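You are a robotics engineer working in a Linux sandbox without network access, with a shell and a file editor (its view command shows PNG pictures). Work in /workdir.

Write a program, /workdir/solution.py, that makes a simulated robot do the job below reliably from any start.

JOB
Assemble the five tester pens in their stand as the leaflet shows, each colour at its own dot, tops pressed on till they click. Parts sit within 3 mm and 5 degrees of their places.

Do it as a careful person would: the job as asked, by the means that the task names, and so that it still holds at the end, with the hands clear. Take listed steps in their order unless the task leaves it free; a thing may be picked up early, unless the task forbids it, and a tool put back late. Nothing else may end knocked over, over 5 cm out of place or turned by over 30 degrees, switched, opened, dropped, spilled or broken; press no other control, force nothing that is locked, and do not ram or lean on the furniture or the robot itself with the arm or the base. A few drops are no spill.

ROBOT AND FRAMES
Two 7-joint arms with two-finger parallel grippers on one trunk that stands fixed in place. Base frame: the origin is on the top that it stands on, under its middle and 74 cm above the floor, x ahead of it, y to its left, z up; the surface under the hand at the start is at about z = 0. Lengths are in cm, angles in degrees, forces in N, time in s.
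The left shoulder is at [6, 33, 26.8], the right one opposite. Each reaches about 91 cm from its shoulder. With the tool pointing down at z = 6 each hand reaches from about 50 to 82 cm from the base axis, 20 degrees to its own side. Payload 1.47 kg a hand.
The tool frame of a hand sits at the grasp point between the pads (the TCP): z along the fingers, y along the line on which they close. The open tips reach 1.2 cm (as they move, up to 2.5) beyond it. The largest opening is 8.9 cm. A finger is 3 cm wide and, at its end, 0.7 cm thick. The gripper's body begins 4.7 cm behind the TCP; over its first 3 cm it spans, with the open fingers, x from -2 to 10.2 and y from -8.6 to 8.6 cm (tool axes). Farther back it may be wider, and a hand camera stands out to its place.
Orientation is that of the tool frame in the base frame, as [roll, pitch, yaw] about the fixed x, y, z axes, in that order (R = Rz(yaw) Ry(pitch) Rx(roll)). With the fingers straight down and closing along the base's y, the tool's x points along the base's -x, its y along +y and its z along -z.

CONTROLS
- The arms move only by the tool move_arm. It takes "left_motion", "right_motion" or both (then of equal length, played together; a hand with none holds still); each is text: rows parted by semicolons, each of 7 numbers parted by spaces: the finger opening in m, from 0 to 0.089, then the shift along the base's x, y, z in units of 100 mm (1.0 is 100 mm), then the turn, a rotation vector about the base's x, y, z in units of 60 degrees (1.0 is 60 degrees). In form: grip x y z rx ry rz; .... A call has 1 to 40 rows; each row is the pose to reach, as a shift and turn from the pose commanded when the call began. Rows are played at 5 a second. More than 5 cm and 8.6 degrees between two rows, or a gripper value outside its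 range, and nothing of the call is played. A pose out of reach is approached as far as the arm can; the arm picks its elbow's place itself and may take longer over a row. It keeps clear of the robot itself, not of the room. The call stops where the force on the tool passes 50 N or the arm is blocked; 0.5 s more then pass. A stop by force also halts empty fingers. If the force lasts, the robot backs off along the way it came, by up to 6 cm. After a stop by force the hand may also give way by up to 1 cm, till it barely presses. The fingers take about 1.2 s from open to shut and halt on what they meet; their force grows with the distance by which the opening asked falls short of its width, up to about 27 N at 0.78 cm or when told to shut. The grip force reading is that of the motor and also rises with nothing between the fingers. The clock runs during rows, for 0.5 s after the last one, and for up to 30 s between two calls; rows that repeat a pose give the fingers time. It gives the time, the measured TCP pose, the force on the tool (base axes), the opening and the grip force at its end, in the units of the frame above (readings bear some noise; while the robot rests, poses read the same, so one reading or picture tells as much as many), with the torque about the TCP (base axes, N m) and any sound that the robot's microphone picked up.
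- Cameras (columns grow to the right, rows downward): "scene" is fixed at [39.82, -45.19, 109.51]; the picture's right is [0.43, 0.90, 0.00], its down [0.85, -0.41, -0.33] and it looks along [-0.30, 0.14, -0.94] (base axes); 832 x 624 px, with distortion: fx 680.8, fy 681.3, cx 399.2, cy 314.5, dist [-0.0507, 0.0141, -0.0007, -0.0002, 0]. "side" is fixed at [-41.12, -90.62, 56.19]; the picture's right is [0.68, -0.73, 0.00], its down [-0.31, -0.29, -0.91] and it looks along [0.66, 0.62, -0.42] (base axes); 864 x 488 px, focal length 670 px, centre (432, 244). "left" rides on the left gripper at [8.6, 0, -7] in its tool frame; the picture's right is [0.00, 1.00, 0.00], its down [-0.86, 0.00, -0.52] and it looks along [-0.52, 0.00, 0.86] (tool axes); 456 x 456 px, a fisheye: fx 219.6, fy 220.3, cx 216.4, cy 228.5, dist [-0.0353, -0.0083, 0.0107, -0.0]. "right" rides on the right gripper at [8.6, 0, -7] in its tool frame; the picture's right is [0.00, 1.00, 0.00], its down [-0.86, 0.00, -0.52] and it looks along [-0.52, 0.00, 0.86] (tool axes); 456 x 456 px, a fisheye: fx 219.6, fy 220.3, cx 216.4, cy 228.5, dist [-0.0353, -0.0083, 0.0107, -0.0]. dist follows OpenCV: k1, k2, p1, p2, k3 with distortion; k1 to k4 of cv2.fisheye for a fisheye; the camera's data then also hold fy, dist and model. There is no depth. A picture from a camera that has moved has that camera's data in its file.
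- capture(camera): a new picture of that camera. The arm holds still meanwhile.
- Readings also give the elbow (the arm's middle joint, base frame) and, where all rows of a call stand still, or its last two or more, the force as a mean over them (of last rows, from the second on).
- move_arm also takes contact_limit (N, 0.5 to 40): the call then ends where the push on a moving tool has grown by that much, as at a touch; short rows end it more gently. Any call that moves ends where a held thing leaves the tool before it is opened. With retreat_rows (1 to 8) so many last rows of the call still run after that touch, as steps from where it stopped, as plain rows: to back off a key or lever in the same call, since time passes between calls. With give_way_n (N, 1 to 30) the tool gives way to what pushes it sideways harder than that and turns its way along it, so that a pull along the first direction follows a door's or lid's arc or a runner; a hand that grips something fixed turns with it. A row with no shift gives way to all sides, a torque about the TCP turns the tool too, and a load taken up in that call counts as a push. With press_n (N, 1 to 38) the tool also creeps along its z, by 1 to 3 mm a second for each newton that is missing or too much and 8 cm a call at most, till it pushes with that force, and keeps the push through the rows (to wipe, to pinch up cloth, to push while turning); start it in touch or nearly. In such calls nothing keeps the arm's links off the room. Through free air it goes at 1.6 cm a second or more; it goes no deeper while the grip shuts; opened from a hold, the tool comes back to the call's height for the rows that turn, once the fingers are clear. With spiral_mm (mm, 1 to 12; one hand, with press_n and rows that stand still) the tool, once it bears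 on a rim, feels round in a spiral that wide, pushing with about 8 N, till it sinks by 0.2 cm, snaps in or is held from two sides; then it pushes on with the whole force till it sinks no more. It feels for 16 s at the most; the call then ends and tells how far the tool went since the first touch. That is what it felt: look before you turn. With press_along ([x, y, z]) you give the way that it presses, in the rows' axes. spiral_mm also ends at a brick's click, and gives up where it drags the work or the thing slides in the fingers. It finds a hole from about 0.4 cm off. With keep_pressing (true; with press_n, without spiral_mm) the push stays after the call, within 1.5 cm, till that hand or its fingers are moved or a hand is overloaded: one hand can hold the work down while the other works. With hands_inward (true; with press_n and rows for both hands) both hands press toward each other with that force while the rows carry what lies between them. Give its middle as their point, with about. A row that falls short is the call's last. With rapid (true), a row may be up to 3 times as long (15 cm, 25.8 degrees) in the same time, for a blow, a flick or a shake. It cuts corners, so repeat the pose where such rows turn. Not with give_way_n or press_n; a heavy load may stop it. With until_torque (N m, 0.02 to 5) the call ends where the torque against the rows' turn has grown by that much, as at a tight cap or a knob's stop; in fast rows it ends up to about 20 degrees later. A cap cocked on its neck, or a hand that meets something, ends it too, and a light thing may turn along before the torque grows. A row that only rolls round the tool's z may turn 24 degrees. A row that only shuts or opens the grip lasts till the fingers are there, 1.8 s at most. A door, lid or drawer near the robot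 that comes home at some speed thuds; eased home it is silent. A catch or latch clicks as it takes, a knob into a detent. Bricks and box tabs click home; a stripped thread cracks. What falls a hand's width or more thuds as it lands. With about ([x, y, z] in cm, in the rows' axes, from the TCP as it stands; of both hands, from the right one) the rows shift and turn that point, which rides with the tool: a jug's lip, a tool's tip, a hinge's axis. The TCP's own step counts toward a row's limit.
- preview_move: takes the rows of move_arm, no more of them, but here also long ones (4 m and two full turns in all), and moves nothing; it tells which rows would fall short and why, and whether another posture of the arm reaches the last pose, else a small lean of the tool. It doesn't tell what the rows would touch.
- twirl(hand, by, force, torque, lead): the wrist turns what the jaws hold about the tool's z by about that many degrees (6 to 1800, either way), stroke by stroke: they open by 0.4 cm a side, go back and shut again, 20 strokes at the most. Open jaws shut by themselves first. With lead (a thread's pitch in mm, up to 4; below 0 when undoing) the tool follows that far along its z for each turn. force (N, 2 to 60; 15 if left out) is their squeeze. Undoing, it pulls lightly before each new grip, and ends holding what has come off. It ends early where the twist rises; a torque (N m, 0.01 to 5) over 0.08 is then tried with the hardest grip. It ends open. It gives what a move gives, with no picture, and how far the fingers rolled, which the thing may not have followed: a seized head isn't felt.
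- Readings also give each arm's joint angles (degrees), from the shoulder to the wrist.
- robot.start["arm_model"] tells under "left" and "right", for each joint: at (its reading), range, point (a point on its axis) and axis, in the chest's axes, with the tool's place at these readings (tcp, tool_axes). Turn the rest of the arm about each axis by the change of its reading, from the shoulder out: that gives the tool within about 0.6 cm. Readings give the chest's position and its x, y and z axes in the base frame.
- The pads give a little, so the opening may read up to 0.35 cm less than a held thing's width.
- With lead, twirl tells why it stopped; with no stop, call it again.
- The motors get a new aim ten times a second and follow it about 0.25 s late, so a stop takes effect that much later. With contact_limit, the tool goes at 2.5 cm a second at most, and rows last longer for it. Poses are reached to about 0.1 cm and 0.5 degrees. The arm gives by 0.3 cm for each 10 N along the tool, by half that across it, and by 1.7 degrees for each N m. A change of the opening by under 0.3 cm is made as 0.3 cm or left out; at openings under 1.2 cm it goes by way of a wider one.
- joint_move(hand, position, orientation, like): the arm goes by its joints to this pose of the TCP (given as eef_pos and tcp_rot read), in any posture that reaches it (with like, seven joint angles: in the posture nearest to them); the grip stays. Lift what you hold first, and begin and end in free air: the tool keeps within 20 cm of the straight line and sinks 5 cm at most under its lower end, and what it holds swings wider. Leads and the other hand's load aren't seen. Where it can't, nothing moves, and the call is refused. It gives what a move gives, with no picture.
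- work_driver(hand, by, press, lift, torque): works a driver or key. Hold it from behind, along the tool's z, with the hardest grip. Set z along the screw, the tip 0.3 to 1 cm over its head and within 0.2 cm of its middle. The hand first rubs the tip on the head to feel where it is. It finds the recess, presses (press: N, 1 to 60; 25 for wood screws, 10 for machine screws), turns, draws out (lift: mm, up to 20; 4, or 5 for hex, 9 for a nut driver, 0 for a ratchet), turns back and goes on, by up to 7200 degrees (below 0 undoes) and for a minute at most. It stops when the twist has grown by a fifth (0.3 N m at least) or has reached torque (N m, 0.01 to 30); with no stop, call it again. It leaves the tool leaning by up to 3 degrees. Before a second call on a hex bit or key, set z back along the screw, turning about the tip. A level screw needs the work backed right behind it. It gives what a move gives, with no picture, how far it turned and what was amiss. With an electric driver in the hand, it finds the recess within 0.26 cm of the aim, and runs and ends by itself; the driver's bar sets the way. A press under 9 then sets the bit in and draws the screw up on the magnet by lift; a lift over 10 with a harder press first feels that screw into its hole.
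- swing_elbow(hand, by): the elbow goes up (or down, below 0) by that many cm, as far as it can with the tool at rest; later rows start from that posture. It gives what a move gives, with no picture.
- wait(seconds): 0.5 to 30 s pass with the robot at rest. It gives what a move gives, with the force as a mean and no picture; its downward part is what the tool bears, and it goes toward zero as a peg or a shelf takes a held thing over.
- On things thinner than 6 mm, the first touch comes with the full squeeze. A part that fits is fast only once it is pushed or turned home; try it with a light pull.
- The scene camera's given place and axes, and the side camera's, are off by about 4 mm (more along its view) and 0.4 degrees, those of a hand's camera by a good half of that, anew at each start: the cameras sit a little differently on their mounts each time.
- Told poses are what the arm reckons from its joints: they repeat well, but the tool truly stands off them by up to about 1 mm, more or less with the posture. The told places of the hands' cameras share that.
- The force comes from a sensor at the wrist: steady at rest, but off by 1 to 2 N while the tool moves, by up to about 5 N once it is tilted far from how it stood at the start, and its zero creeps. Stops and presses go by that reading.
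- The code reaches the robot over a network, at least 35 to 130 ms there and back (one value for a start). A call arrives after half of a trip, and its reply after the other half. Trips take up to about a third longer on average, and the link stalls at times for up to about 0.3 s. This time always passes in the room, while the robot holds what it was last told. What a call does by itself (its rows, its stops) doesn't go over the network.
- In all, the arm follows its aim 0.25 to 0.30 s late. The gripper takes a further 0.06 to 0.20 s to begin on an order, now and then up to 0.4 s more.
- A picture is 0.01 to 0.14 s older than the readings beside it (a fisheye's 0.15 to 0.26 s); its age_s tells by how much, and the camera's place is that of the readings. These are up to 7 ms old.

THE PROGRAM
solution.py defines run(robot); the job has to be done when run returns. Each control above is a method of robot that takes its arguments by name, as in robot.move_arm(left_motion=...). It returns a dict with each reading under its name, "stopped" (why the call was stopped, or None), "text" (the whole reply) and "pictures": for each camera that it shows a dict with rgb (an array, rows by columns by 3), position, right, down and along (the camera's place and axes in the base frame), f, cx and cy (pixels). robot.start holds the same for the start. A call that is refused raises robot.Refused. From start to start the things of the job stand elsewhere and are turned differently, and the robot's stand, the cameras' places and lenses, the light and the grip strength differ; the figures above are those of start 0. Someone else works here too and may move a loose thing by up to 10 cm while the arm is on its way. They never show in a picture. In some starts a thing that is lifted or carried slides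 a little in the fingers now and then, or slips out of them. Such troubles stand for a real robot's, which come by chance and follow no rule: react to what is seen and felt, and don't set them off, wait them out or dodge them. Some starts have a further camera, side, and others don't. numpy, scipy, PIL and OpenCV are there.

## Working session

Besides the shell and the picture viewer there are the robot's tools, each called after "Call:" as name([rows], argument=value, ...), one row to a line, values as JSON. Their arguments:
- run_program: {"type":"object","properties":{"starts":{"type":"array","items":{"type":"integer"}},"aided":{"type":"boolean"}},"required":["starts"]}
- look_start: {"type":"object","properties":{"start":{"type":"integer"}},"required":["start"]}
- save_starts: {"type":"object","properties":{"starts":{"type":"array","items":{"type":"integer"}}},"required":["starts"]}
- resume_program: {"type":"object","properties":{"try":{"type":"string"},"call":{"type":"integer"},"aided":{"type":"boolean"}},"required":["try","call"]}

Start 0 reads:
time_s: 0.0
left_eef_pos: [38.6, -6.56, 33.9]
left_tcp_rot: [180.0, 0.0, -180.0]
left_force: [0.0, 0.0, 0.0]
left_moment: [0.0, 0.0, 0.0]
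left_width: 8.87
left_grasp_force: 0.1
left_joint angles: [48.4, 6.9, 2.3, 90.5, -0.3, 82.7, -129.3]
left_elbow: [11.59, 26.41, 55.3]
right_eef_pos: [6.9, -73.02, 26.92]
right_tcp_rot: [180.0, 0.0, -179.9]
right_force: [0.0, 0.0, 0.0]
right_moment: [0.0, 0.0, 0.0]
right_width: 8.87
right_grasp_force: 0.0
right_joint angles: [-87.4, -14.6, -1.2, 125.4, -0.3, 69.3, 91.5]
right_elbow: [5.81, -30.7, 56.49]
chest position: [0.0, -0.0, 26.79]
chest axes: [[1.0, 0.0004, 0.0], [-0.0004, 1.0, 0.0], [0.0, 0.0, 1.0]]
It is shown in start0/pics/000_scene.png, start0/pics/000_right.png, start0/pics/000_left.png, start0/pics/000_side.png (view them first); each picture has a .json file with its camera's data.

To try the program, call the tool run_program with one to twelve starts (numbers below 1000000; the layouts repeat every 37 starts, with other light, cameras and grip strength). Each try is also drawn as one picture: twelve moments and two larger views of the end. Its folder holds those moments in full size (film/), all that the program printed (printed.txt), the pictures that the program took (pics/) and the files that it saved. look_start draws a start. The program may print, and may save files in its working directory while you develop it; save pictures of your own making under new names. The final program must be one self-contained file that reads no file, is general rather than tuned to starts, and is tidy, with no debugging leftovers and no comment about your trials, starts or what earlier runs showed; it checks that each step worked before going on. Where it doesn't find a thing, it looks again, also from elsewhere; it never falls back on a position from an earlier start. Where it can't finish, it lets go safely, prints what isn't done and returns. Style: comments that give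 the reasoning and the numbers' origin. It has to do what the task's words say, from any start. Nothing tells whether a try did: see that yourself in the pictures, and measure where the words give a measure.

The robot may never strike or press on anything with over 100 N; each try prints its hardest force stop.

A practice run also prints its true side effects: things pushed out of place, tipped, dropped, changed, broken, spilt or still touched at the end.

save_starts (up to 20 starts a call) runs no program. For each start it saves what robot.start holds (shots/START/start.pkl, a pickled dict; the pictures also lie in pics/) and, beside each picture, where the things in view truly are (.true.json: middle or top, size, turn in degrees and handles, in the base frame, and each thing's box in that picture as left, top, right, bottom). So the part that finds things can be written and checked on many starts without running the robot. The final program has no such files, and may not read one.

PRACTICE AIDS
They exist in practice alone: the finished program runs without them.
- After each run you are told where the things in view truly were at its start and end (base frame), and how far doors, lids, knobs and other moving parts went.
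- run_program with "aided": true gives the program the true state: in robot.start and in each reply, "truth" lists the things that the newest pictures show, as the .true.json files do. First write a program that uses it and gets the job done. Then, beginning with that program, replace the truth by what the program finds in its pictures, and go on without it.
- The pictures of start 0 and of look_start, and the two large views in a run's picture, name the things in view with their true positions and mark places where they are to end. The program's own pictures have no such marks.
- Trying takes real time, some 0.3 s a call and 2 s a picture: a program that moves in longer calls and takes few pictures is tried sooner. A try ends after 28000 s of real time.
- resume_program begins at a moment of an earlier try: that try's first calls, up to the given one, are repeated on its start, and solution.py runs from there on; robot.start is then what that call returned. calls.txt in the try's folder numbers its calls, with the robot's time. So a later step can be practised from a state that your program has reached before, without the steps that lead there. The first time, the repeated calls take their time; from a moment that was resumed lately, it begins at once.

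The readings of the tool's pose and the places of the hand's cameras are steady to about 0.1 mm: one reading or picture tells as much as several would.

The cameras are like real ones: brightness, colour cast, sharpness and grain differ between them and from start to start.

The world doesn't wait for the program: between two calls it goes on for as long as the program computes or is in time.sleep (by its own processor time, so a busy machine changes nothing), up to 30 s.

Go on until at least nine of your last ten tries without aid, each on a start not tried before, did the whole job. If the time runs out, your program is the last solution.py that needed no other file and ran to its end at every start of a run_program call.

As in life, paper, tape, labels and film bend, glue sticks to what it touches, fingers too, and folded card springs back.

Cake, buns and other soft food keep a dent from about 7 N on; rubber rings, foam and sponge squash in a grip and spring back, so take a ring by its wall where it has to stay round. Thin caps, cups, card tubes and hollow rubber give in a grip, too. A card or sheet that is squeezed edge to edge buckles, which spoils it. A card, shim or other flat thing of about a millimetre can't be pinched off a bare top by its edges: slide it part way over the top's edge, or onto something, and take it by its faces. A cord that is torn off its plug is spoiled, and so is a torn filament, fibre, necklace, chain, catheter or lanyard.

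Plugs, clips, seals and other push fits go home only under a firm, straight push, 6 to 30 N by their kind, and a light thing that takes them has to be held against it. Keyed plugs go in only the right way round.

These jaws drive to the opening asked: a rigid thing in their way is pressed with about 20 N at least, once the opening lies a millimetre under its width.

```bash
cd /workdir; ls -laR . | head -60; for f in start0/pics/*.json; do echo $f; cat $f; echo; done; nproc; free -g; python3 -c "import cv2, scipy, numpy; print(cv2.__version__, scipy.__version__, numpy.__version__)"
```

```text
.:
total 16
drwxr-xr-x  4 agent agent 4096 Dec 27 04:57 .
drwxr-xr-x 22 root  root  4096 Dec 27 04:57 ..
drwxr-xr-x  2 agent agent 4096 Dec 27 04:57 pics
drwxr-xr-x  3 agent agent 4096 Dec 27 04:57 start0

./pics:
total 8
drwxr-xr-x 2 agent agent 4096 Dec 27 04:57 .
drwxr-xr-x 4 agent agent 4096 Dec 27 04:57 ..

./start0:
total 12
drwxr-xr-x 3 agent agent 4096 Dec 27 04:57 .
drwxr-xr-x 4 agent agent 4096 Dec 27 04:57 ..
drwxr-xr-x 2 agent agent 4096 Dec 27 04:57 pics

./start0/pics:
total 1964
drwxr-xr-x 2 agent agent   4096 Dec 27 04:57 .
drwxr-xr-x 3 agent agent   4096 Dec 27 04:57 ..
-rw-r--r-- 1 agent agent    269 Jan  1  1970 000_left.json
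-rw-r--r-- 1 agent agent 325537 Jan  1  1970 000_left.png
-rw-r--r-- 1 agent agent    269 Jan  1  1970 000_right.json
-rw-r--r-- 1 agent agent 316130 Jan  1  1970 000_right.png
-rw-r--r-- 1 agent agent    276 Jan  1  1970 000_scene.json
-rw-r--r-- 1 agent agent 670600 Jan  1  1970 000_scene.png
-rw-r--r-- 1 agent agent    195 Jan  1  1970 000_side.json
-rw-r--r-- 1 agent agent 666858 Jan  1  1970 000_side.png
start0/pics/000_left.json
{"position": [30.07, -6.55, 40.96], "right": [-0.0005, 1.0, -0.0007], "down": [0.8563, 0.0009, 0.5165], "along": [0.5165, -0.0003, -0.8563], "f": 219.6, "cx": 216.4, "cy": 228.5, "fy": 220.3, "dist": [-0.0353, -0.0083, 0.0107, -0.0], "model": "fisheye", "age_s": 0.185}
start0/pics/000_right.json
{"position": [-1.71, -73.05, 33.96], "right": [-0.001, 1.0, -0.0011], "down": [0.8563, 0.0014, 0.5165], "along": [0.5165, -0.0003, -0.8563], "f": 219.6, "cx": 216.4, "cy": 228.5, "fy": 220.3, "dist": [-0.0353, -0.0083, 0.0107, -0.0], "model": "fisheye", "age_s": 0.223}
start0/pics/000_scene.json
{"position": [39.82, -45.19, 109.51], "right": [0.4322, 0.9018, 0.0], "down": [0.8521, -0.4084, -0.3273], "along": [-0.2951, 0.1415, -0.9449], "f": 680.8, "cx": 399.2, "cy": 314.5, "fy": 681.3, "dist": [-0.0507, 0.0141, -0.0007, -0.0002, 0], "model": "radial", "age_s": 0.041}
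start0/pics/000_side.json
{"position": [-41.12, -90.62, 56.19], "right": [0.6847, -0.7288, 0.0], "down": [-0.3085, -0.2899, -0.906], "along": [0.6603, 0.6204, -0.4233], "f": 670.4, "cx": 432.0, "cy": 244.0, "age_s": 0.05}
2
               total        used        free      shared  buff/cache   available
Mem:               3           0           3           0           0           3
Swap:              0           0           0
4.12.0 1.16.1 2.3.5
```

View /workdir/start0/pics/000_scene.png

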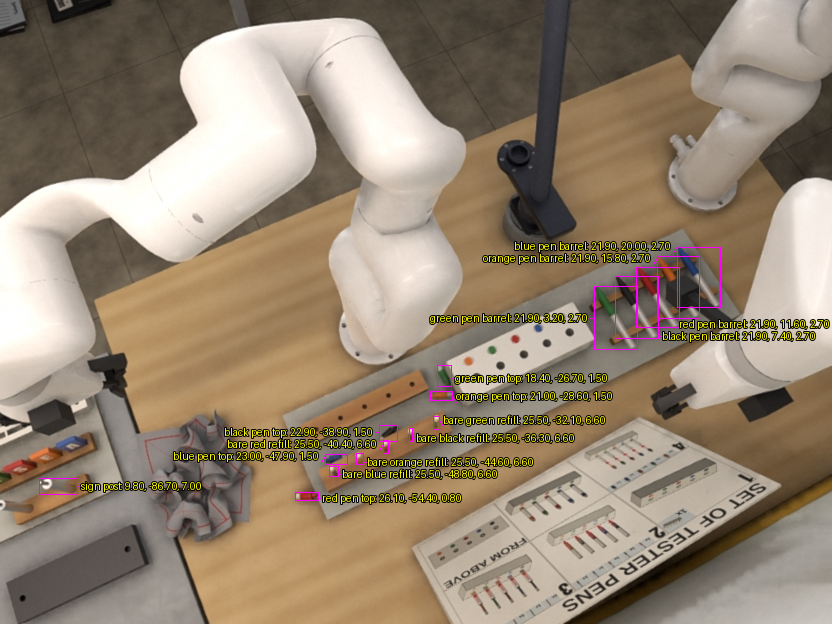

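View /workdir/start0/pics/000_right.png

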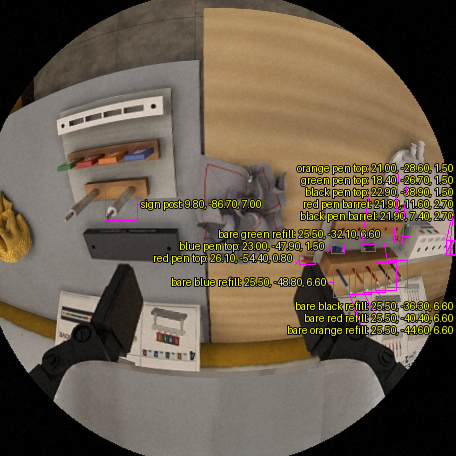

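View /workdir/start0/pics/000_left.png

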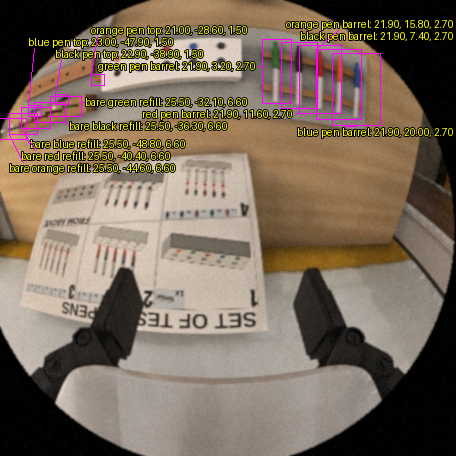

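View /workdir/start0/pics/000_side.png

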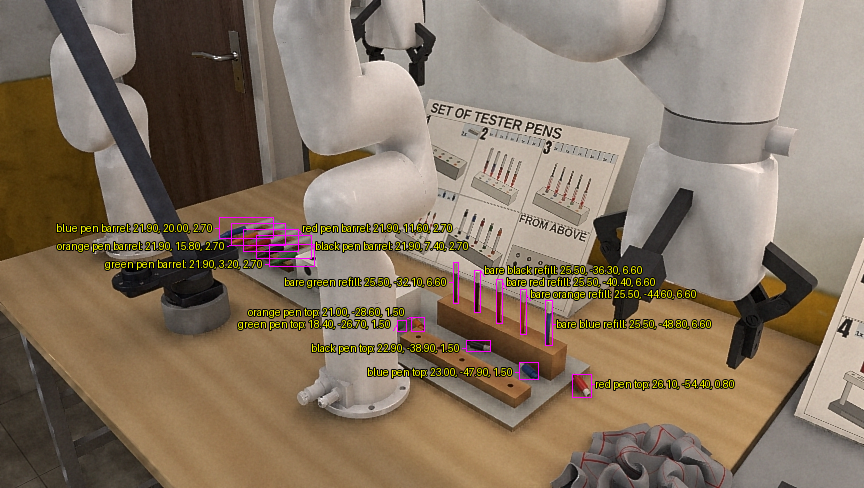

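Call:
save_starts(starts=[0,1,2,3,4,5,6,7,8,9,10,11,12,13,14,15,16,17,18,19])

```text
shots/0: start.pkl, pics/000_scene.true.json, pics/000_right.true.json, pics/000_left.true.json, pics/000_side.true.json
shots/1: start.pkl, pics/000_scene.true.json, pics/000_right.true.json, pics/000_left.true.json, pics/000_side.true.json
shots/2: start.pkl, pics/000_scene.true.json, pics/000_right.true.json, pics/000_left.true.json, pics/000_side.true.json
shots/3: start.pkl, pics/000_scene.true.json, pics/000_right.true.json, pics/000_left.true.json, pics/000_side.true.json
shots/4: start.pkl, pics/000_scene.true.json, pics/000_right.true.json, pics/000_left.true.json, pics/000_side.true.json
shots/5: start.pkl, pics/000_scene.true.json, pics/000_right.true.json, pics/000_left.true.json, pics/000_side.true.json
shots/6: start.pkl, pics/000_scene.true.json, pics/000_right.true.json, pics/000_left.true.json, pics/000_side.true.json
shots/7: start.pkl, pics/000_scene.true.json, pics/000_right.true.json, pics/000_left.true.json, pics/000_side.true.json
shots/8: start.pkl, pics/000_scene.true.json, pics/000_right.true.json, pics/000_left.true.json, pics/000_side.true.json
shots/9: start.pkl, pics/000_scene.true.json, pics/000_right.true.json, pics/000_left.true.json, pics/000_side.true.json
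shots/10: start.pkl, pics/000_scene.true.json, pics/000_right.true.json, pics/000_left.true.json, pics/000_side.true.json
shots/11: start.pkl, pics/000_scene.true.json, pics/000_right.true.json, pics/000_left.true.json, pics/000_side.true.json
shots/12: start.pkl, pics/000_scene.true.json, pics/000_right.true.json, pics/000_left.true.json, pics/000_side.true.json
shots/13: start.pkl, pics/000_scene.true.json, pics/000_right.true.json, pics/000_left.true.json, pics/000_side.true.json
shots/14: start.pkl, pics/000_scene.true.json, pics/000_right.true.json, pics/000_left.true.json, pics/000_side.true.json
shots/15: start.pkl, pics/000_scene.true.json, pics/000_right.true.json, pics/000_left.true.json, pics/000_side.true.json
shots/16: start.pkl, pics/000_scene.true.json, pics/000_right.true.json, pics/000_left.true.json, pics/000_side.true.json
shots/17: start.pkl, pics/000_scene.true.json, pics/000_right.true.json, pics/000_left.true.json, pics/000_side.true.json
shots/18: start.pkl, pics/000_scene.true.json, pics/000_right.true.json, pics/000_left.true.json, pics/000_side.true.json
shots/19: start.pkl, pics/000_scene.true.json, pics/000_right.true.json, pics/000_left.true.json, pics/000_side.true.json
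```

Call:
save_starts(starts=[20,21,22,23,24,25,26,27,28,29,30,31,32,33,34,35,36])

```text
shots/20: start.pkl, pics/000_scene.true.json, pics/000_right.true.json, pics/000_left.true.json, pics/000_side.true.json
shots/21: start.pkl, pics/000_scene.true.json, pics/000_right.true.json, pics/000_left.true.json, pics/000_side.true.json
shots/22: start.pkl, pics/000_scene.true.json, pics/000_right.true.json, pics/000_left.true.json, pics/000_side.true.json
shots/23: start.pkl, pics/000_scene.true.json, pics/000_right.true.json, pics/000_left.true.json, pics/000_side.true.json
shots/24: start.pkl, pics/000_scene.true.json, pics/000_right.true.json, pics/000_left.true.json, pics/000_side.true.json
shots/25: start.pkl, pics/000_scene.true.json, pics/000_right.true.json, pics/000_left.true.json, pics/000_side.true.json
shots/26: start.pkl, pics/000_scene.true.json, pics/000_right.true.json, pics/000_left.true.json, pics/000_side.true.json
shots/27: start.pkl, pics/000_scene.true.json, pics/000_right.true.json, pics/000_left.true.json, pics/000_side.true.json
shots/28: start.pkl, pics/000_scene.true.json, pics/000_right.true.json, pics/000_left.true.json, pics/000_side.true.json
shots/29: start.pkl, pics/000_scene.true.json, pics/000_right.true.json, pics/000_left.true.json, pics/000_side.true.json
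shots/30: start.pkl, pics/000_scene.true.json, pics/000_right.true.json, pics/000_left.true.json, pics/000_side.true.json
shots/31: start.pkl, pics/000_scene.true.json, pics/000_right.true.json, pics/000_left.true.json, pics/000_side.true.json
shots/32: start.pkl, pics/000_scene.true.json, pics/000_right.true.json, pics/000_left.true.json, pics/000_side.true.json
shots/33: start.pkl, pics/000_scene.true.json, pics/000_right.true.json, pics/000_left.true.json, pics/000_side.true.json
shots/34: start.pkl, pics/000_scene.true.json, pics/000_right.true.json, pics/000_left.true.json, pics/000_side.true.json
shots/35: start.pkl, pics/000_scene.true.json, pics/000_right.true.json, pics/000_left.true.json, pics/000_side.true.json
shots/36: start.pkl, pics/000_scene.true.json, pics/000_right.true.json, pics/000_left.true.json, pics/000_side.true.json
```

```bash
cd /workdir; ls shots/0 shots/0/pics; cat shots/0/pics/000_scene.true.json; python3 -c "
import pickle
s=pickle.load(open('shots/0/start.pkl','rb'))
for k,v in s.items():
    if k=='pictures':
        for c,p in v.items(): print(c,{a:(b.shape if hasattr(b,'shape') else b) for a,b in p.items()})
    else: print(k,v)
"
```

```text
shots/0:
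pics
start.pkl

shots/0/pics:
000_left.json
000_left.png
000_left.true.json
000_right.json
000_right.png
000_right.true.json
000_scene.json
000_scene.png
000_scene.true.json
000_side.json
000_side.png
000_side.true.json
{"time_s": 0.0, "things": [{"name": "black pen barrel", "centre": [21.9, 7.4, 2.7], "size": [1.2, 1.2, 11.8], "yaw": -90.0, "tilt": 90, "foot_top_z": [1.9, 3.5], "box": [615, 276, 658, 338]}, {"name": "bare black refill", "centre": [25.5, -36.3, 6.6], "size": [0.6, 0.6, 10.5], "yaw": -90.0, "tilt": 1, "foot_top_z": [1.3, 11.8], "box": [409, 428, 412, 441]}, {"name": "blue pen barrel", "centre": [21.9, 20.0, 2.7], "size": [1.2, 1.2, 11.8], "yaw": -90.0, "tilt": 90, "foot_top_z": [1.9, 3.5], "box": [677, 247, 720, 307]}, {"name": "bare blue refill", "centre": [25.5, -48.8, 6.6], "size": [0.6, 0.6, 10.5], "yaw": -90.0, "tilt": 1, "foot_top_z": [1.3, 11.8], "box": [329, 466, 338, 476]}, {"name": "red pen barrel", "centre": [21.9, 11.6, 2.7], "size": [1.2, 1.2, 11.8], "yaw": -90.0, "tilt": 90, "foot_top_z": [1.9, 3.5], "box": [636, 267, 679, 327]}, {"name": "bare red refill", "centre": [25.5, -40.4, 6.6], "size": [0.6, 0.6, 10.5], "yaw": -90.0, "tilt": 1, "foot_top_z": [1.3, 11.8], "box": [383, 440, 388, 453]}, {"name": "green pen barrel", "centre": [21.9, 3.2, 2.7], "size": [1.2, 1.2, 11.8], "yaw": -90.0, "tilt": 90, "foot_top_z": [1.9, 3.5], "box": [594, 286, 637, 349]}, {"name": "bare green refill", "centre": [25.5, -32.1, 6.6], "size": [0.6, 0.6, 10.5], "yaw": -90.0, "tilt": 1, "foot_top_z": [1.3, 11.8], "box": [433, 416, 439, 429]}, {"name": "orange pen barrel", "centre": [21.9, 15.8, 2.7], "size": [1.2, 1.2, 11.8], "yaw": -90.0, "tilt": 90, "foot_top_z": [1.9, 3.5], "box": [657, 256, 699, 318]}, {"name": "bare orange refill", "centre": [25.5, -44.6, 6.6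], "size": [0.6, 0.6, 10.5], "yaw": -90.0, "tilt": 1, "foot_top_z": [1.3, 11.8], "box": [356, 453, 363, 464]}, {"name": "black pen top", "centre": [22.9, -38.9, 1.5], "size": [1.3, 1.3, 3.6], "yaw": 17.0, "tilt": 90, "foot_top_z": [0.8, 2.3], "box": [379, 425, 397, 441]}, {"name": "blue pen top", "centre": [23.0, -47.9, 1.5], "size": [1.3, 1.3, 3.6], "yaw": -16.0, "tilt": 90, "foot_top_z": [0.8, 2.3], "box": [325, 454, 347, 464]}, {"name": "red pen top", "centre": [26.1, -54.4, 0.8], "size": [1.3, 1.3, 3.6], "yaw": -112.0, "tilt": 106, "foot_top_z": [-0.3, 1.9], "box": [295, 492, 318, 500]}, {"name": "green pen top", "centre": [18.4, -26.7, 1.5], "size": [1.3, 1.3, 3.6], "yaw": 93.0, "tilt": 90, "foot_top_z": [0.8, 2.3], "box": [437, 365, 451, 386]}, {"name": "orange pen top", "centre": [21.0, -28.6, 1.5], "size": [1.3, 1.3, 3.6], "yaw": 160.0, "tilt": 90, "foot_top_z": [0.6, 2.4], "box": [430, 391, 452, 400]}, {"name": "sign post", "centre": [9.8, -86.7, 7.0], "size": [1.4, 1.4, 11.0], "yaw": -90.0, "tilt": 0, "foot_top_z": [1.5, 12.5], "box": [39, 478, 77, 494]}]}stopped None
text time_s: 0.0
left_eef_pos: [38.6, -6.56, 33.9]
left_tcp_rot: [180.0, 0.0, -180.0]
left_force: [0.0, 0.0, 0.0]
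left_moment: [0.0, 0.0, 0.0]
left_width: 8.87
left_grasp_force: 0.1
left_joint angles: [48.4, 6.9, 2.3, 90.5, -0.3, 82.7, -129.3]
left_elbow: [11.59, 26.41, 55.3]
right_eef_pos: [6.9, -73.02, 26.92]
right_tcp_rot: [180.0, 0.0, -179.9]
right_force: [0.0, 0.0, 0.0]
right_moment: [0.0, 0.0, 0.0]
right_width: 8.87
right_grasp_force: 0.0
right_joint angles: [-87.4, -14.6, -1.2, 125.4, -0.3, 69.3, 91.5]
right_elbow: [5.81, -30.7, 56.49]
chest position: [0.0, -0.0, 26.79]
chest axes: [[1.0, 0.0004, 0.0], [-0.0004, 1.0, 0.0], [0.0, 0.0, 1.0]]
time_s 0.0
left_eef_pos [38.6, -6.56, 33.9]
left_tcp_rot [180.0, 0.0, -180.0]
left_force [0.0, 0.0, 0.0]
left_moment [0.0, 0.0, 0.0]
left_width 8.87
left_grasp_force 0.1
left_joint angles [48.4, 6.9, 2.3, 90.5, -0.3, 82.7, -129.3]
left_elbow [11.59, 26.41, 55.3]
right_eef_pos [6.9, -73.02, 26.92]
right_tcp_rot [180.0, 0.0, -179.9]
right_force [0.0, 0.0, 0.0]
right_moment [0.0, 0.0, 0.0]
right_width 8.87
right_grasp_force 0.0
right_joint angles [-87.4, -14.6, -1.2, 125.4, -0.3, 69.3, 91.5]
right_elbow [5.81, -30.7, 56.49]
chest position [0.0, -0.0, 26.79]
chest axes [[1.0, 0.0004, 0.0], [-0.0004, 1.0, 0.0], [0.0, 0.0, 1.0]]
scene {'position': (3,), 'right': (3,), 'down': (3,), 'along': (3,), 'f': 680.8, 'cx': 399.2, 'cy': 314.5, 'fy': 681.3, 'dist': (5,), 'model': 'radial', 'age_s': 0.041, 'rgb': (624, 832, 3)}
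right {'position': (3,), 'right': (3,), 'down': (3,), 'along': (3,), 'f': 219.6, 'cx': 216.4, 'cy': 228.5, 'fy': 220.3, 'dist': (4,), 'model': 'fisheye', 'age_s': 0.223, 'rgb': (456, 456, 3)}
left {'position': (3,), 'right': (3,), 'down': (3,), 'along': (3,), 'f': 219.6, 'cx': 216.4, 'cy': 228.5, 'fy': 220.3, 'dist': (4,), 'model': 'fisheye', 'age_s': 0.185, 'rgb': (456, 456, 3)}
side {'position': (3,), 'right': (3,), 'down': (3,), 'along': (3,), 'f': 670.4, 'cx': 432.0, 'cy': 244.0, 'age_s': 0.05, 'rgb': (488, 864, 3)}
arm_model {'left': {'at': [48.4, 6.86, 2.32, 90.46, -0.29, 82.67, -129.25], 'range': [[-175.0, 175.0], [-116.0, 118.0], [-175.0, 175.0], [-3.0, 181.0], [-175.0, 175.0], [-95.0, 178.0], [-175.0, 175.0]], 'point': [[6.0, 33.0, 0.0], [6.0, 33.0, 0.0], [8.33, 30.38, 29.09], [11.62, 26.35, 28.47], [33.78, -0.7, 31.79], [33.78, -0.7, 31.79], [38.59, -6.58, 22.09]], 'axis': [[0.0, 0.0, -1.0], [0.7478, 0.664, 0.0], [-0.0794, 0.0894, -0.9928], [0.7738, 0.6334, -0.0048], [-0.6277, 0.7679, 0.1273], [0.7743, 0.6329, 0.0002], [-0.0003, 0.0, 1.0]], 'slides': [False, False, False, False, False, False, False], 'tcp': [38.59, -6.58, 7.11], 'tool_axes': [[-1.0, -0.0002, -0.0002], [-0.0002, 1.0, 0.0], [0.0003, 0.0, -1.0]]}, 'right': {'at': [-87.42, -14.65, -1.21, 125.35, -0.31, 69.27, 91.49], 'range': [[-175.0, 175.0], [-116.0, 118.0], [-175.0, 175.0], [-3.0, 181.0], [-175.0, 175.0], [-95.0, 178.0], [-175.0, 175.0]], 'point': [[6.0, -33.0, 0.0], [6.0, -33.0, 0.0], [5.67, -25.6, 28.35], [5.78, -30.68, 29.68], [6.67, -65.44, 24.81], [6.67, -65.44, 24.81], [6.87, -73.04, 15.12]], 'axis': [[0.0, 0.0, 1.0], [0.999, 0.0449, 0.0], [-0.0114, 0.2526, 0.9675], [0.9997, 0.0246, 0.0053], [0.0249, -0.935, -0.3537], [0.9997, 0.0265, 0.0003], [0.0003, -0.0003, -1.0]], 'slides': [False, False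, False, False, False, False, False], 'tcp': [6.87, -73.05, 0.14], 'tool_axes': [[-1.0, -0.0005, -0.0003], [-0.0005, 1.0, -0.0003], [0.0003, -0.0003, -1.0]]}}
```

```bash
cd /workdir; mkdir -p v; python3 -c "
import pickle,cv2,numpy as np
for n in range(0,36,6):
    ims=[]
    for i in range(n,n+6):
        s=pickle.load(open(f'shots/{i}/start.pkl','rb'))
        im=s['pictures']['scene']['rgb'][:,:,::-1].copy()
        im=cv2.resize(im,(832,624))
        cv2.putText(im,str(i),(10,30),0,1,(0,255,255),2)
        ims.append(im)
    cv2.imwrite(f'v/sheet{n}.png',np.vstack([np.hstack(ims[:2]),np.hstack(ims[2:4]),np.hstack(ims[4:])]))
for i in range(37):
    s=pickle.load(open(f'shots/{i}/start.pkl','rb'))
    print(i,s['left_eef_pos'],s['left_tcp_rot'],s['right_eef_pos'],s['right_tcp_rot'],list(s['pictures']), s['pictures']['scene']['position'], s['pictures']['scene']['rgb'].shape,s['pictures']['left']['rgb'].shape,s['pictures']['left']['f'], s['arm_model']['left']['point'][0], s['chest position'])
"
```

```text
0 [38.6, -6.56, 33.9] [180.0, 0.0, -180.0] [6.9, -73.02, 26.92] [180.0, 0.0, -179.9] ['scene', 'right', 'left', 'side'] [ 39.82 -45.19 109.51] (624, 832, 3) (456, 456, 3) 219.6 [6.0, 33.0, 0.0] [0.0, -0.0, 26.79]
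1 [46.22, 2.04, 33.19] [-180.0, 0.0, 179.9] [41.51, -47.11, 28.06] [-180.0, 0.1, -180.0] ['scene', 'right', 'left', 'side'] [ -4.97  -6.55 100.91] (624, 832, 3) (456, 456, 3) 219.6 [6.0, 33.0, 0.0] [-0.02, -0.01, 26.79]
2 [38.04, 9.13, 35.87] [180.0, 0.0, -180.0] [39.04, -24.74, 30.71] [-180.0, -0.1, 180.0] ['scene', 'right', 'left', 'side'] [ -9.07  -3.67 101.26] (624, 832, 3) (456, 456, 3) 219.6 [6.0, 33.0, 0.0] [-0.0, -0.0, 26.8]
3 [38.8, -5.36, 30.34] [-180.0, 0.0, 180.0] [18.63, -71.01, 27.88] [180.0, 0.0, 180.0] ['scene', 'right', 'left', 'side'] [ 11.61 -12.19 111.15] (624, 832, 3) (456, 456, 3) 219.6 [6.0, 33.0, 0.0] [-0.02, -0.0, 26.8]
4 [36.78, 13.49, 34.65] [180.0, 0.0, 180.0] [39.9, -23.4, 26.69] [-180.0, 0.1, -179.9] ['scene', 'right', 'left', 'side'] [-6.46  6.86 99.  ] (624, 832, 3) (456, 456, 3) 219.6 [6.0, 33.0, 0.0] [-0.01, -0.02, 26.79]
5 [38.9, -4.36, 28.24] [180.0, 0.0, -180.0] [6.89, -73.06, 36.69] [180.0, 0.0, -179.9] ['scene', 'right', 'left', 'side'] [ 38.79 -43.19 113.6 ] (624, 832, 3) (456, 456, 3) 219.6 [6.0, 33.0, 0.0] [0.0, 0.01, 26.78]
6 [38.13, 8.84, 29.26] [-179.9, 0.0, -179.9] [34.11, -19.22, 36.68] [-180.0, 0.1, -180.0] ['scene', 'right', 'left', 'side'] [  1.11  -7.64 101.71] (624, 832, 3) (456, 456, 3) 219.6 [6.0, 33.0, 0.0] [0.0, -0.01, 26.78]
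7 [38.45, -7.28, 31.28] [-180.0, 0.0, -180.0] [6.87, -73.02, 34.43] [179.9, 0.0, 180.0] ['scene', 'right', 'left', 'side'] [ 33.57 -26.62 115.93] (624, 832, 3) (456, 456, 3) 219.6 [6.0, 33.0, 0.0] [-0.01, 0.01, 26.8]
8 [45.52, -8.43, 27.89] [-180.0, 0.0, -180.0] [6.86, -73.07, 32.78] [-179.8, 0.0, -179.9] ['scene', 'right', 'left', 'side'] [-10.    -0.7   78.42] (624, 832, 3) (456, 456, 3) 219.6 [6.0, 33.0, 0.0] [-0.0, 0.01, 26.8]
9 [38.94, -4.21, 28.82] [180.0, 0.0, 180.0] [6.8, -73.05, 34.87] [180.0, 0.0, 179.9] ['scene', 'right', 'left', 'side'] [-10.16  -1.42  78.39] (624, 832, 3) (456, 456, 3) 219.6 [6.0, 33.0, 0.0] [-0.01, -0.0, 26.79]
10 [45.33, 9.48, 26.99] [179.9, -0.1, -179.9] [32.09, -22.42, 36.2] [180.0, -0.1, -179.9] ['scene', 'right', 'left', 'side'] [ -2.64 -41.49  89.5 ] (624, 832, 3) (456, 456, 3) 219.6 [6.0, 33.0, 0.0] [-0.0, 0.01, 26.79]
11 [38.9, -4.42, 30.48] [-180.0, 0.0, 180.0] [6.82, -73.03, 33.51] [-180.0, 0.0, -180.0] ['scene', 'right', 'left', 'side'] [ 20.9  -11.38 112.16] (624, 832, 3) (456, 456, 3) 219.6 [6.0, 33.0, 0.0] [-0.01, -0.01, 26.8]
12 [46.25, -1.33, 28.13] [-180.0, -0.1, -179.9] [18.6, -71.03, 35.9] [180.0, 0.0, 179.9] ['scene', 'right', 'left', 'side'] [ 10.42   2.89 111.7 ] (624, 832, 3) (456, 456, 3) 219.6 [6.0, 33.0, 0.0] [0.01, -0.01, 26.8]
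13 [38.5, 6.99, 34.13] [180.0, 0.0, 180.0] [35.39, -16.89, 33.19] [-180.0, 0.1, 180.0] ['scene', 'right', 'left', 'side'] [  5.46  -1.02 102.7 ] (624, 832, 3) (456, 456, 3) 219.6 [6.0, 33.0, 0.0] [-0.01, 0.01, 26.82]
14 [37.59, 11.04, 34.21] [-180.0, 0.0, -179.9] [40.39, -22.59, 32.95] [180.0, 0.1, -179.9] ['scene', 'right', 'left', 'side'] [-4.57 11.8  99.04] (624, 832, 3) (456, 456, 3) 219.6 [6.0, 33.0, 0.0] [0.0, -0.01, 26.8]
15 [45.61, -7.92, 27.04] [-179.9, 0.0, -179.9] [6.88, -73.04, 28.26] [-180.0, 0.0, -179.9] ['scene', 'right', 'left', 'side'] [ 24.04 -19.37 112.09] (624, 832, 3) (456, 456, 3) 219.6 [6.0, 33.0, 0.0] [0.0, -0.01, 26.8]
16 [38.37, 7.81, 33.84] [180.0, 0.0, -180.0] [36.63, -28.29, 37.37] [-180.0, 0.1, -179.9] ['scene', 'right', 'left', 'side'] [ -3.95  -3.7  103.34] (624, 832, 3) (456, 456, 3) 219.6 [6.0, 33.0, 0.0] [-0.01, 0.0, 26.77]
17 [46.25, -1.08, 31.77] [180.0, 0.0, 180.0] [6.83, -73.07, 29.0] [-180.0, 0.0, -180.0] ['scene', 'right', 'left', 'side'] [-10.32  -2.23  78.47] (624, 832, 3) (456, 456, 3) 219.6 [6.0, 33.0, 0.0] [0.01, -0.01, 26.81]
18 [38.72, -5.84, 29.22] [-179.9, 0.1, -179.8] [6.83, -73.01, 32.87] [179.9, 0.0, 179.9] ['scene', 'right', 'left', 'side'] [ 22.06 -58.01 110.09] (624, 832, 3) (456, 456, 3) 219.6 [6.0, 33.0, 0.0] [-0.01, -0.0, 26.79]
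19 [46.27, -1.06, 33.7] [180.0, 0.0, 180.0] [6.83, -73.04, 36.09] [179.9, 0.0, -180.0] ['scene', 'right', 'left', 'side'] [ 36.28 -27.67 117.16] (624, 832, 3) (456, 456, 3) 219.6 [6.0, 33.0, 0.0] [-0.01, 0.0, 26.8]
20 [46.32, -0.18, 30.62] [-180.0, 0.0, -179.9] [6.85, -73.05, 31.95] [180.0, 0.0, 180.0] ['scene', 'right', 'left', 'side'] [-9.59 -1.05 78.82] (624, 832, 3) (456, 456, 3) 219.6 [6.0, 33.0, 0.0] [-0.02, 0.0, 26.8]
21 [31.95, -2.51, 37.48] [180.0, 0.0, 180.0] [6.83, -73.03, 28.01] [180.0, 0.0, -180.0] ['scene', 'right', 'left', 'side'] [ 28.39 -43.49 115.57] (624, 832, 3) (456, 456, 3) 219.6 [6.0, 33.0, 0.0] [0.01, 0.01, 26.8]
22 [38.33, 8.09, 30.01] [180.0, 0.0, -179.9] [39.55, -24.02, 29.38] [-179.9, 0.0, 180.0] ['scene', 'right', 'left', 'side'] [-8.93  3.67 99.14] (624, 832, 3) (456, 456, 3) 219.6 [6.0, 33.0, 0.0] [-0.0, 0.01, 26.81]
23 [38.24, 8.57, 28.65] [179.9, 0.0, -180.0] [36.8, -28.07, 32.39] [180.0, 0.1, 180.0] ['scene', 'right', 'left', 'side'] [-16.45 -26.77 132.06] (624, 832, 3) (456, 456, 3) 219.6 [6.0, 33.0, 0.0] [-0.0, -0.0, 26.81]
24 [37.69, 10.69, 34.07] [179.9, 0.0, -179.9] [38.25, -26.0, 30.4] [180.0, 0.0, -179.9] ['scene', 'right', 'left', 'side'] [  8.87   2.57 105.37] (624, 832, 3) (456, 456, 3) 219.6 [6.0, 33.0, 0.0] [0.0, -0.01, 26.79]
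25 [39.05, -3.94, 30.66] [-180.0, 0.1, -179.9] [6.83, -73.06, 27.57] [-179.8, 0.0, 180.0] ['scene', 'right', 'left', 'side'] [ 24.61  -7.12 109.55] (624, 832, 3) (456, 456, 3) 219.6 [6.0, 33.0, 0.0] [0.01, -0.02, 26.79]
26 [38.94, -4.21, 32.61] [179.9, 0.0, -180.0] [6.86, -73.05, 30.42] [-180.0, 0.0, 180.0] ['scene', 'right', 'left', 'side'] [ 13.29 -16.47 113.93] (624, 832, 3) (456, 456, 3) 219.6 [6.0, 33.0, 0.0] [-0.0, 0.0, 26.8]
27 [38.74, -5.97, 34.07] [-180.0, 0.0, 180.0] [6.87, -73.0, 28.08] [179.9, 0.0, 179.9] ['scene', 'right', 'left', 'side'] [ 21.42  -5.61 108.89] (624, 832, 3) (456, 456, 3) 219.6 [6.0, 33.0, 0.0] [0.01, -0.01, 26.8]
28 [38.69, -6.09, 32.71] [180.0, 0.0, 180.0] [32.71, -46.8, 35.79] [179.9, 0.0, -180.0] ['scene', 'right', 'left', 'side'] [-9.44 -0.86 78.94] (624, 832, 3) (456, 456, 3) 219.6 [6.0, 33.0, 0.0] [0.01, 0.01, 26.8]
29 [37.23, 12.27, 36.42] [179.9, 0.0, -179.9] [44.03, -22.28, 34.98] [-180.0, -0.1, 180.0] ['scene', 'right', 'left', 'side'] [-4.8  -6.44 99.08] (624, 832, 3) (456, 456, 3) 219.6 [6.0, 33.0, 0.0] [-0.0, -0.02, 26.79]
30 [31.87, -2.92, 37.47] [180.0, 0.0, 180.0] [6.86, -73.04, 31.76] [-180.0, 0.0, 180.0] ['scene', 'right', 'left', 'side'] [ 18.89 -32.95 114.76] (624, 832, 3) (456, 456, 3) 219.6 [6.0, 33.0, 0.0] [0.02, 0.0, 26.8]
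31 [37.66, 10.76, 32.82] [-180.0, 0.0, -179.9] [40.46, -30.44, 37.48] [-179.9, -0.1, 179.9] ['scene', 'right', 'left', 'side'] [-12.24 -11.48 102.49] (624, 832, 3) (456, 456, 3) 219.6 [6.0, 33.0, 0.0] [0.0, 0.01, 26.78]
32 [37.64, 10.88, 30.51] [180.0, 0.0, -179.9] [39.81, -23.58, 34.08] [-180.0, 0.0, -180.0] ['scene', 'right', 'left', 'side'] [ 14.15  -5.82 103.68] (624, 832, 3) (456, 456, 3) 219.6 [6.0, 33.0, 0.0] [-0.0, 0.01, 26.8]
33 [38.99, -3.79, 33.52] [180.0, 0.0, -180.0] [6.88, -73.05, 35.86] [180.0, 0.0, -179.9] ['scene', 'right', 'left', 'side'] [-10.47  -3.08  78.66] (624, 832, 3) (456, 456, 3) 219.6 [6.0, 33.0, 0.0] [0.0, 0.01, 26.8]
34 [49.14, -2.65, 30.18] [-180.0, 0.1, -180.0] [6.81, -73.04, 33.19] [180.0, 0.0, -180.0] ['scene', 'right', 'left', 'side'] [ 43.74 -19.41 113.42] (624, 832, 3) (456, 456, 3) 219.6 [6.0, 33.0, 0.0] [-0.0, 0.01, 26.81]
35 [44.69, 12.02, 28.83] [-180.0, 0.0, -179.9] [34.38, -18.84, 34.03] [180.0, 0.1, -179.9] ['scene', 'right', 'left', 'side'] [-10.24   0.47  78.21] (624, 832, 3) (456, 456, 3) 219.6 [6.0, 33.0, 0.0] [-0.01, -0.01, 26.79]
36 [38.4, -7.32, 32.67] [-180.0, 0.0, 180.0] [6.86, -73.11, 35.21] [-179.9, 0.0, 180.0] ['scene', 'right', 'left', 'side'] [ 19.1  -10.11 114.67] (624, 832, 3) (456, 456, 3) 219.6 [6.0, 33.0, 0.0] [-0.02, -0.0, 26.79]
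```

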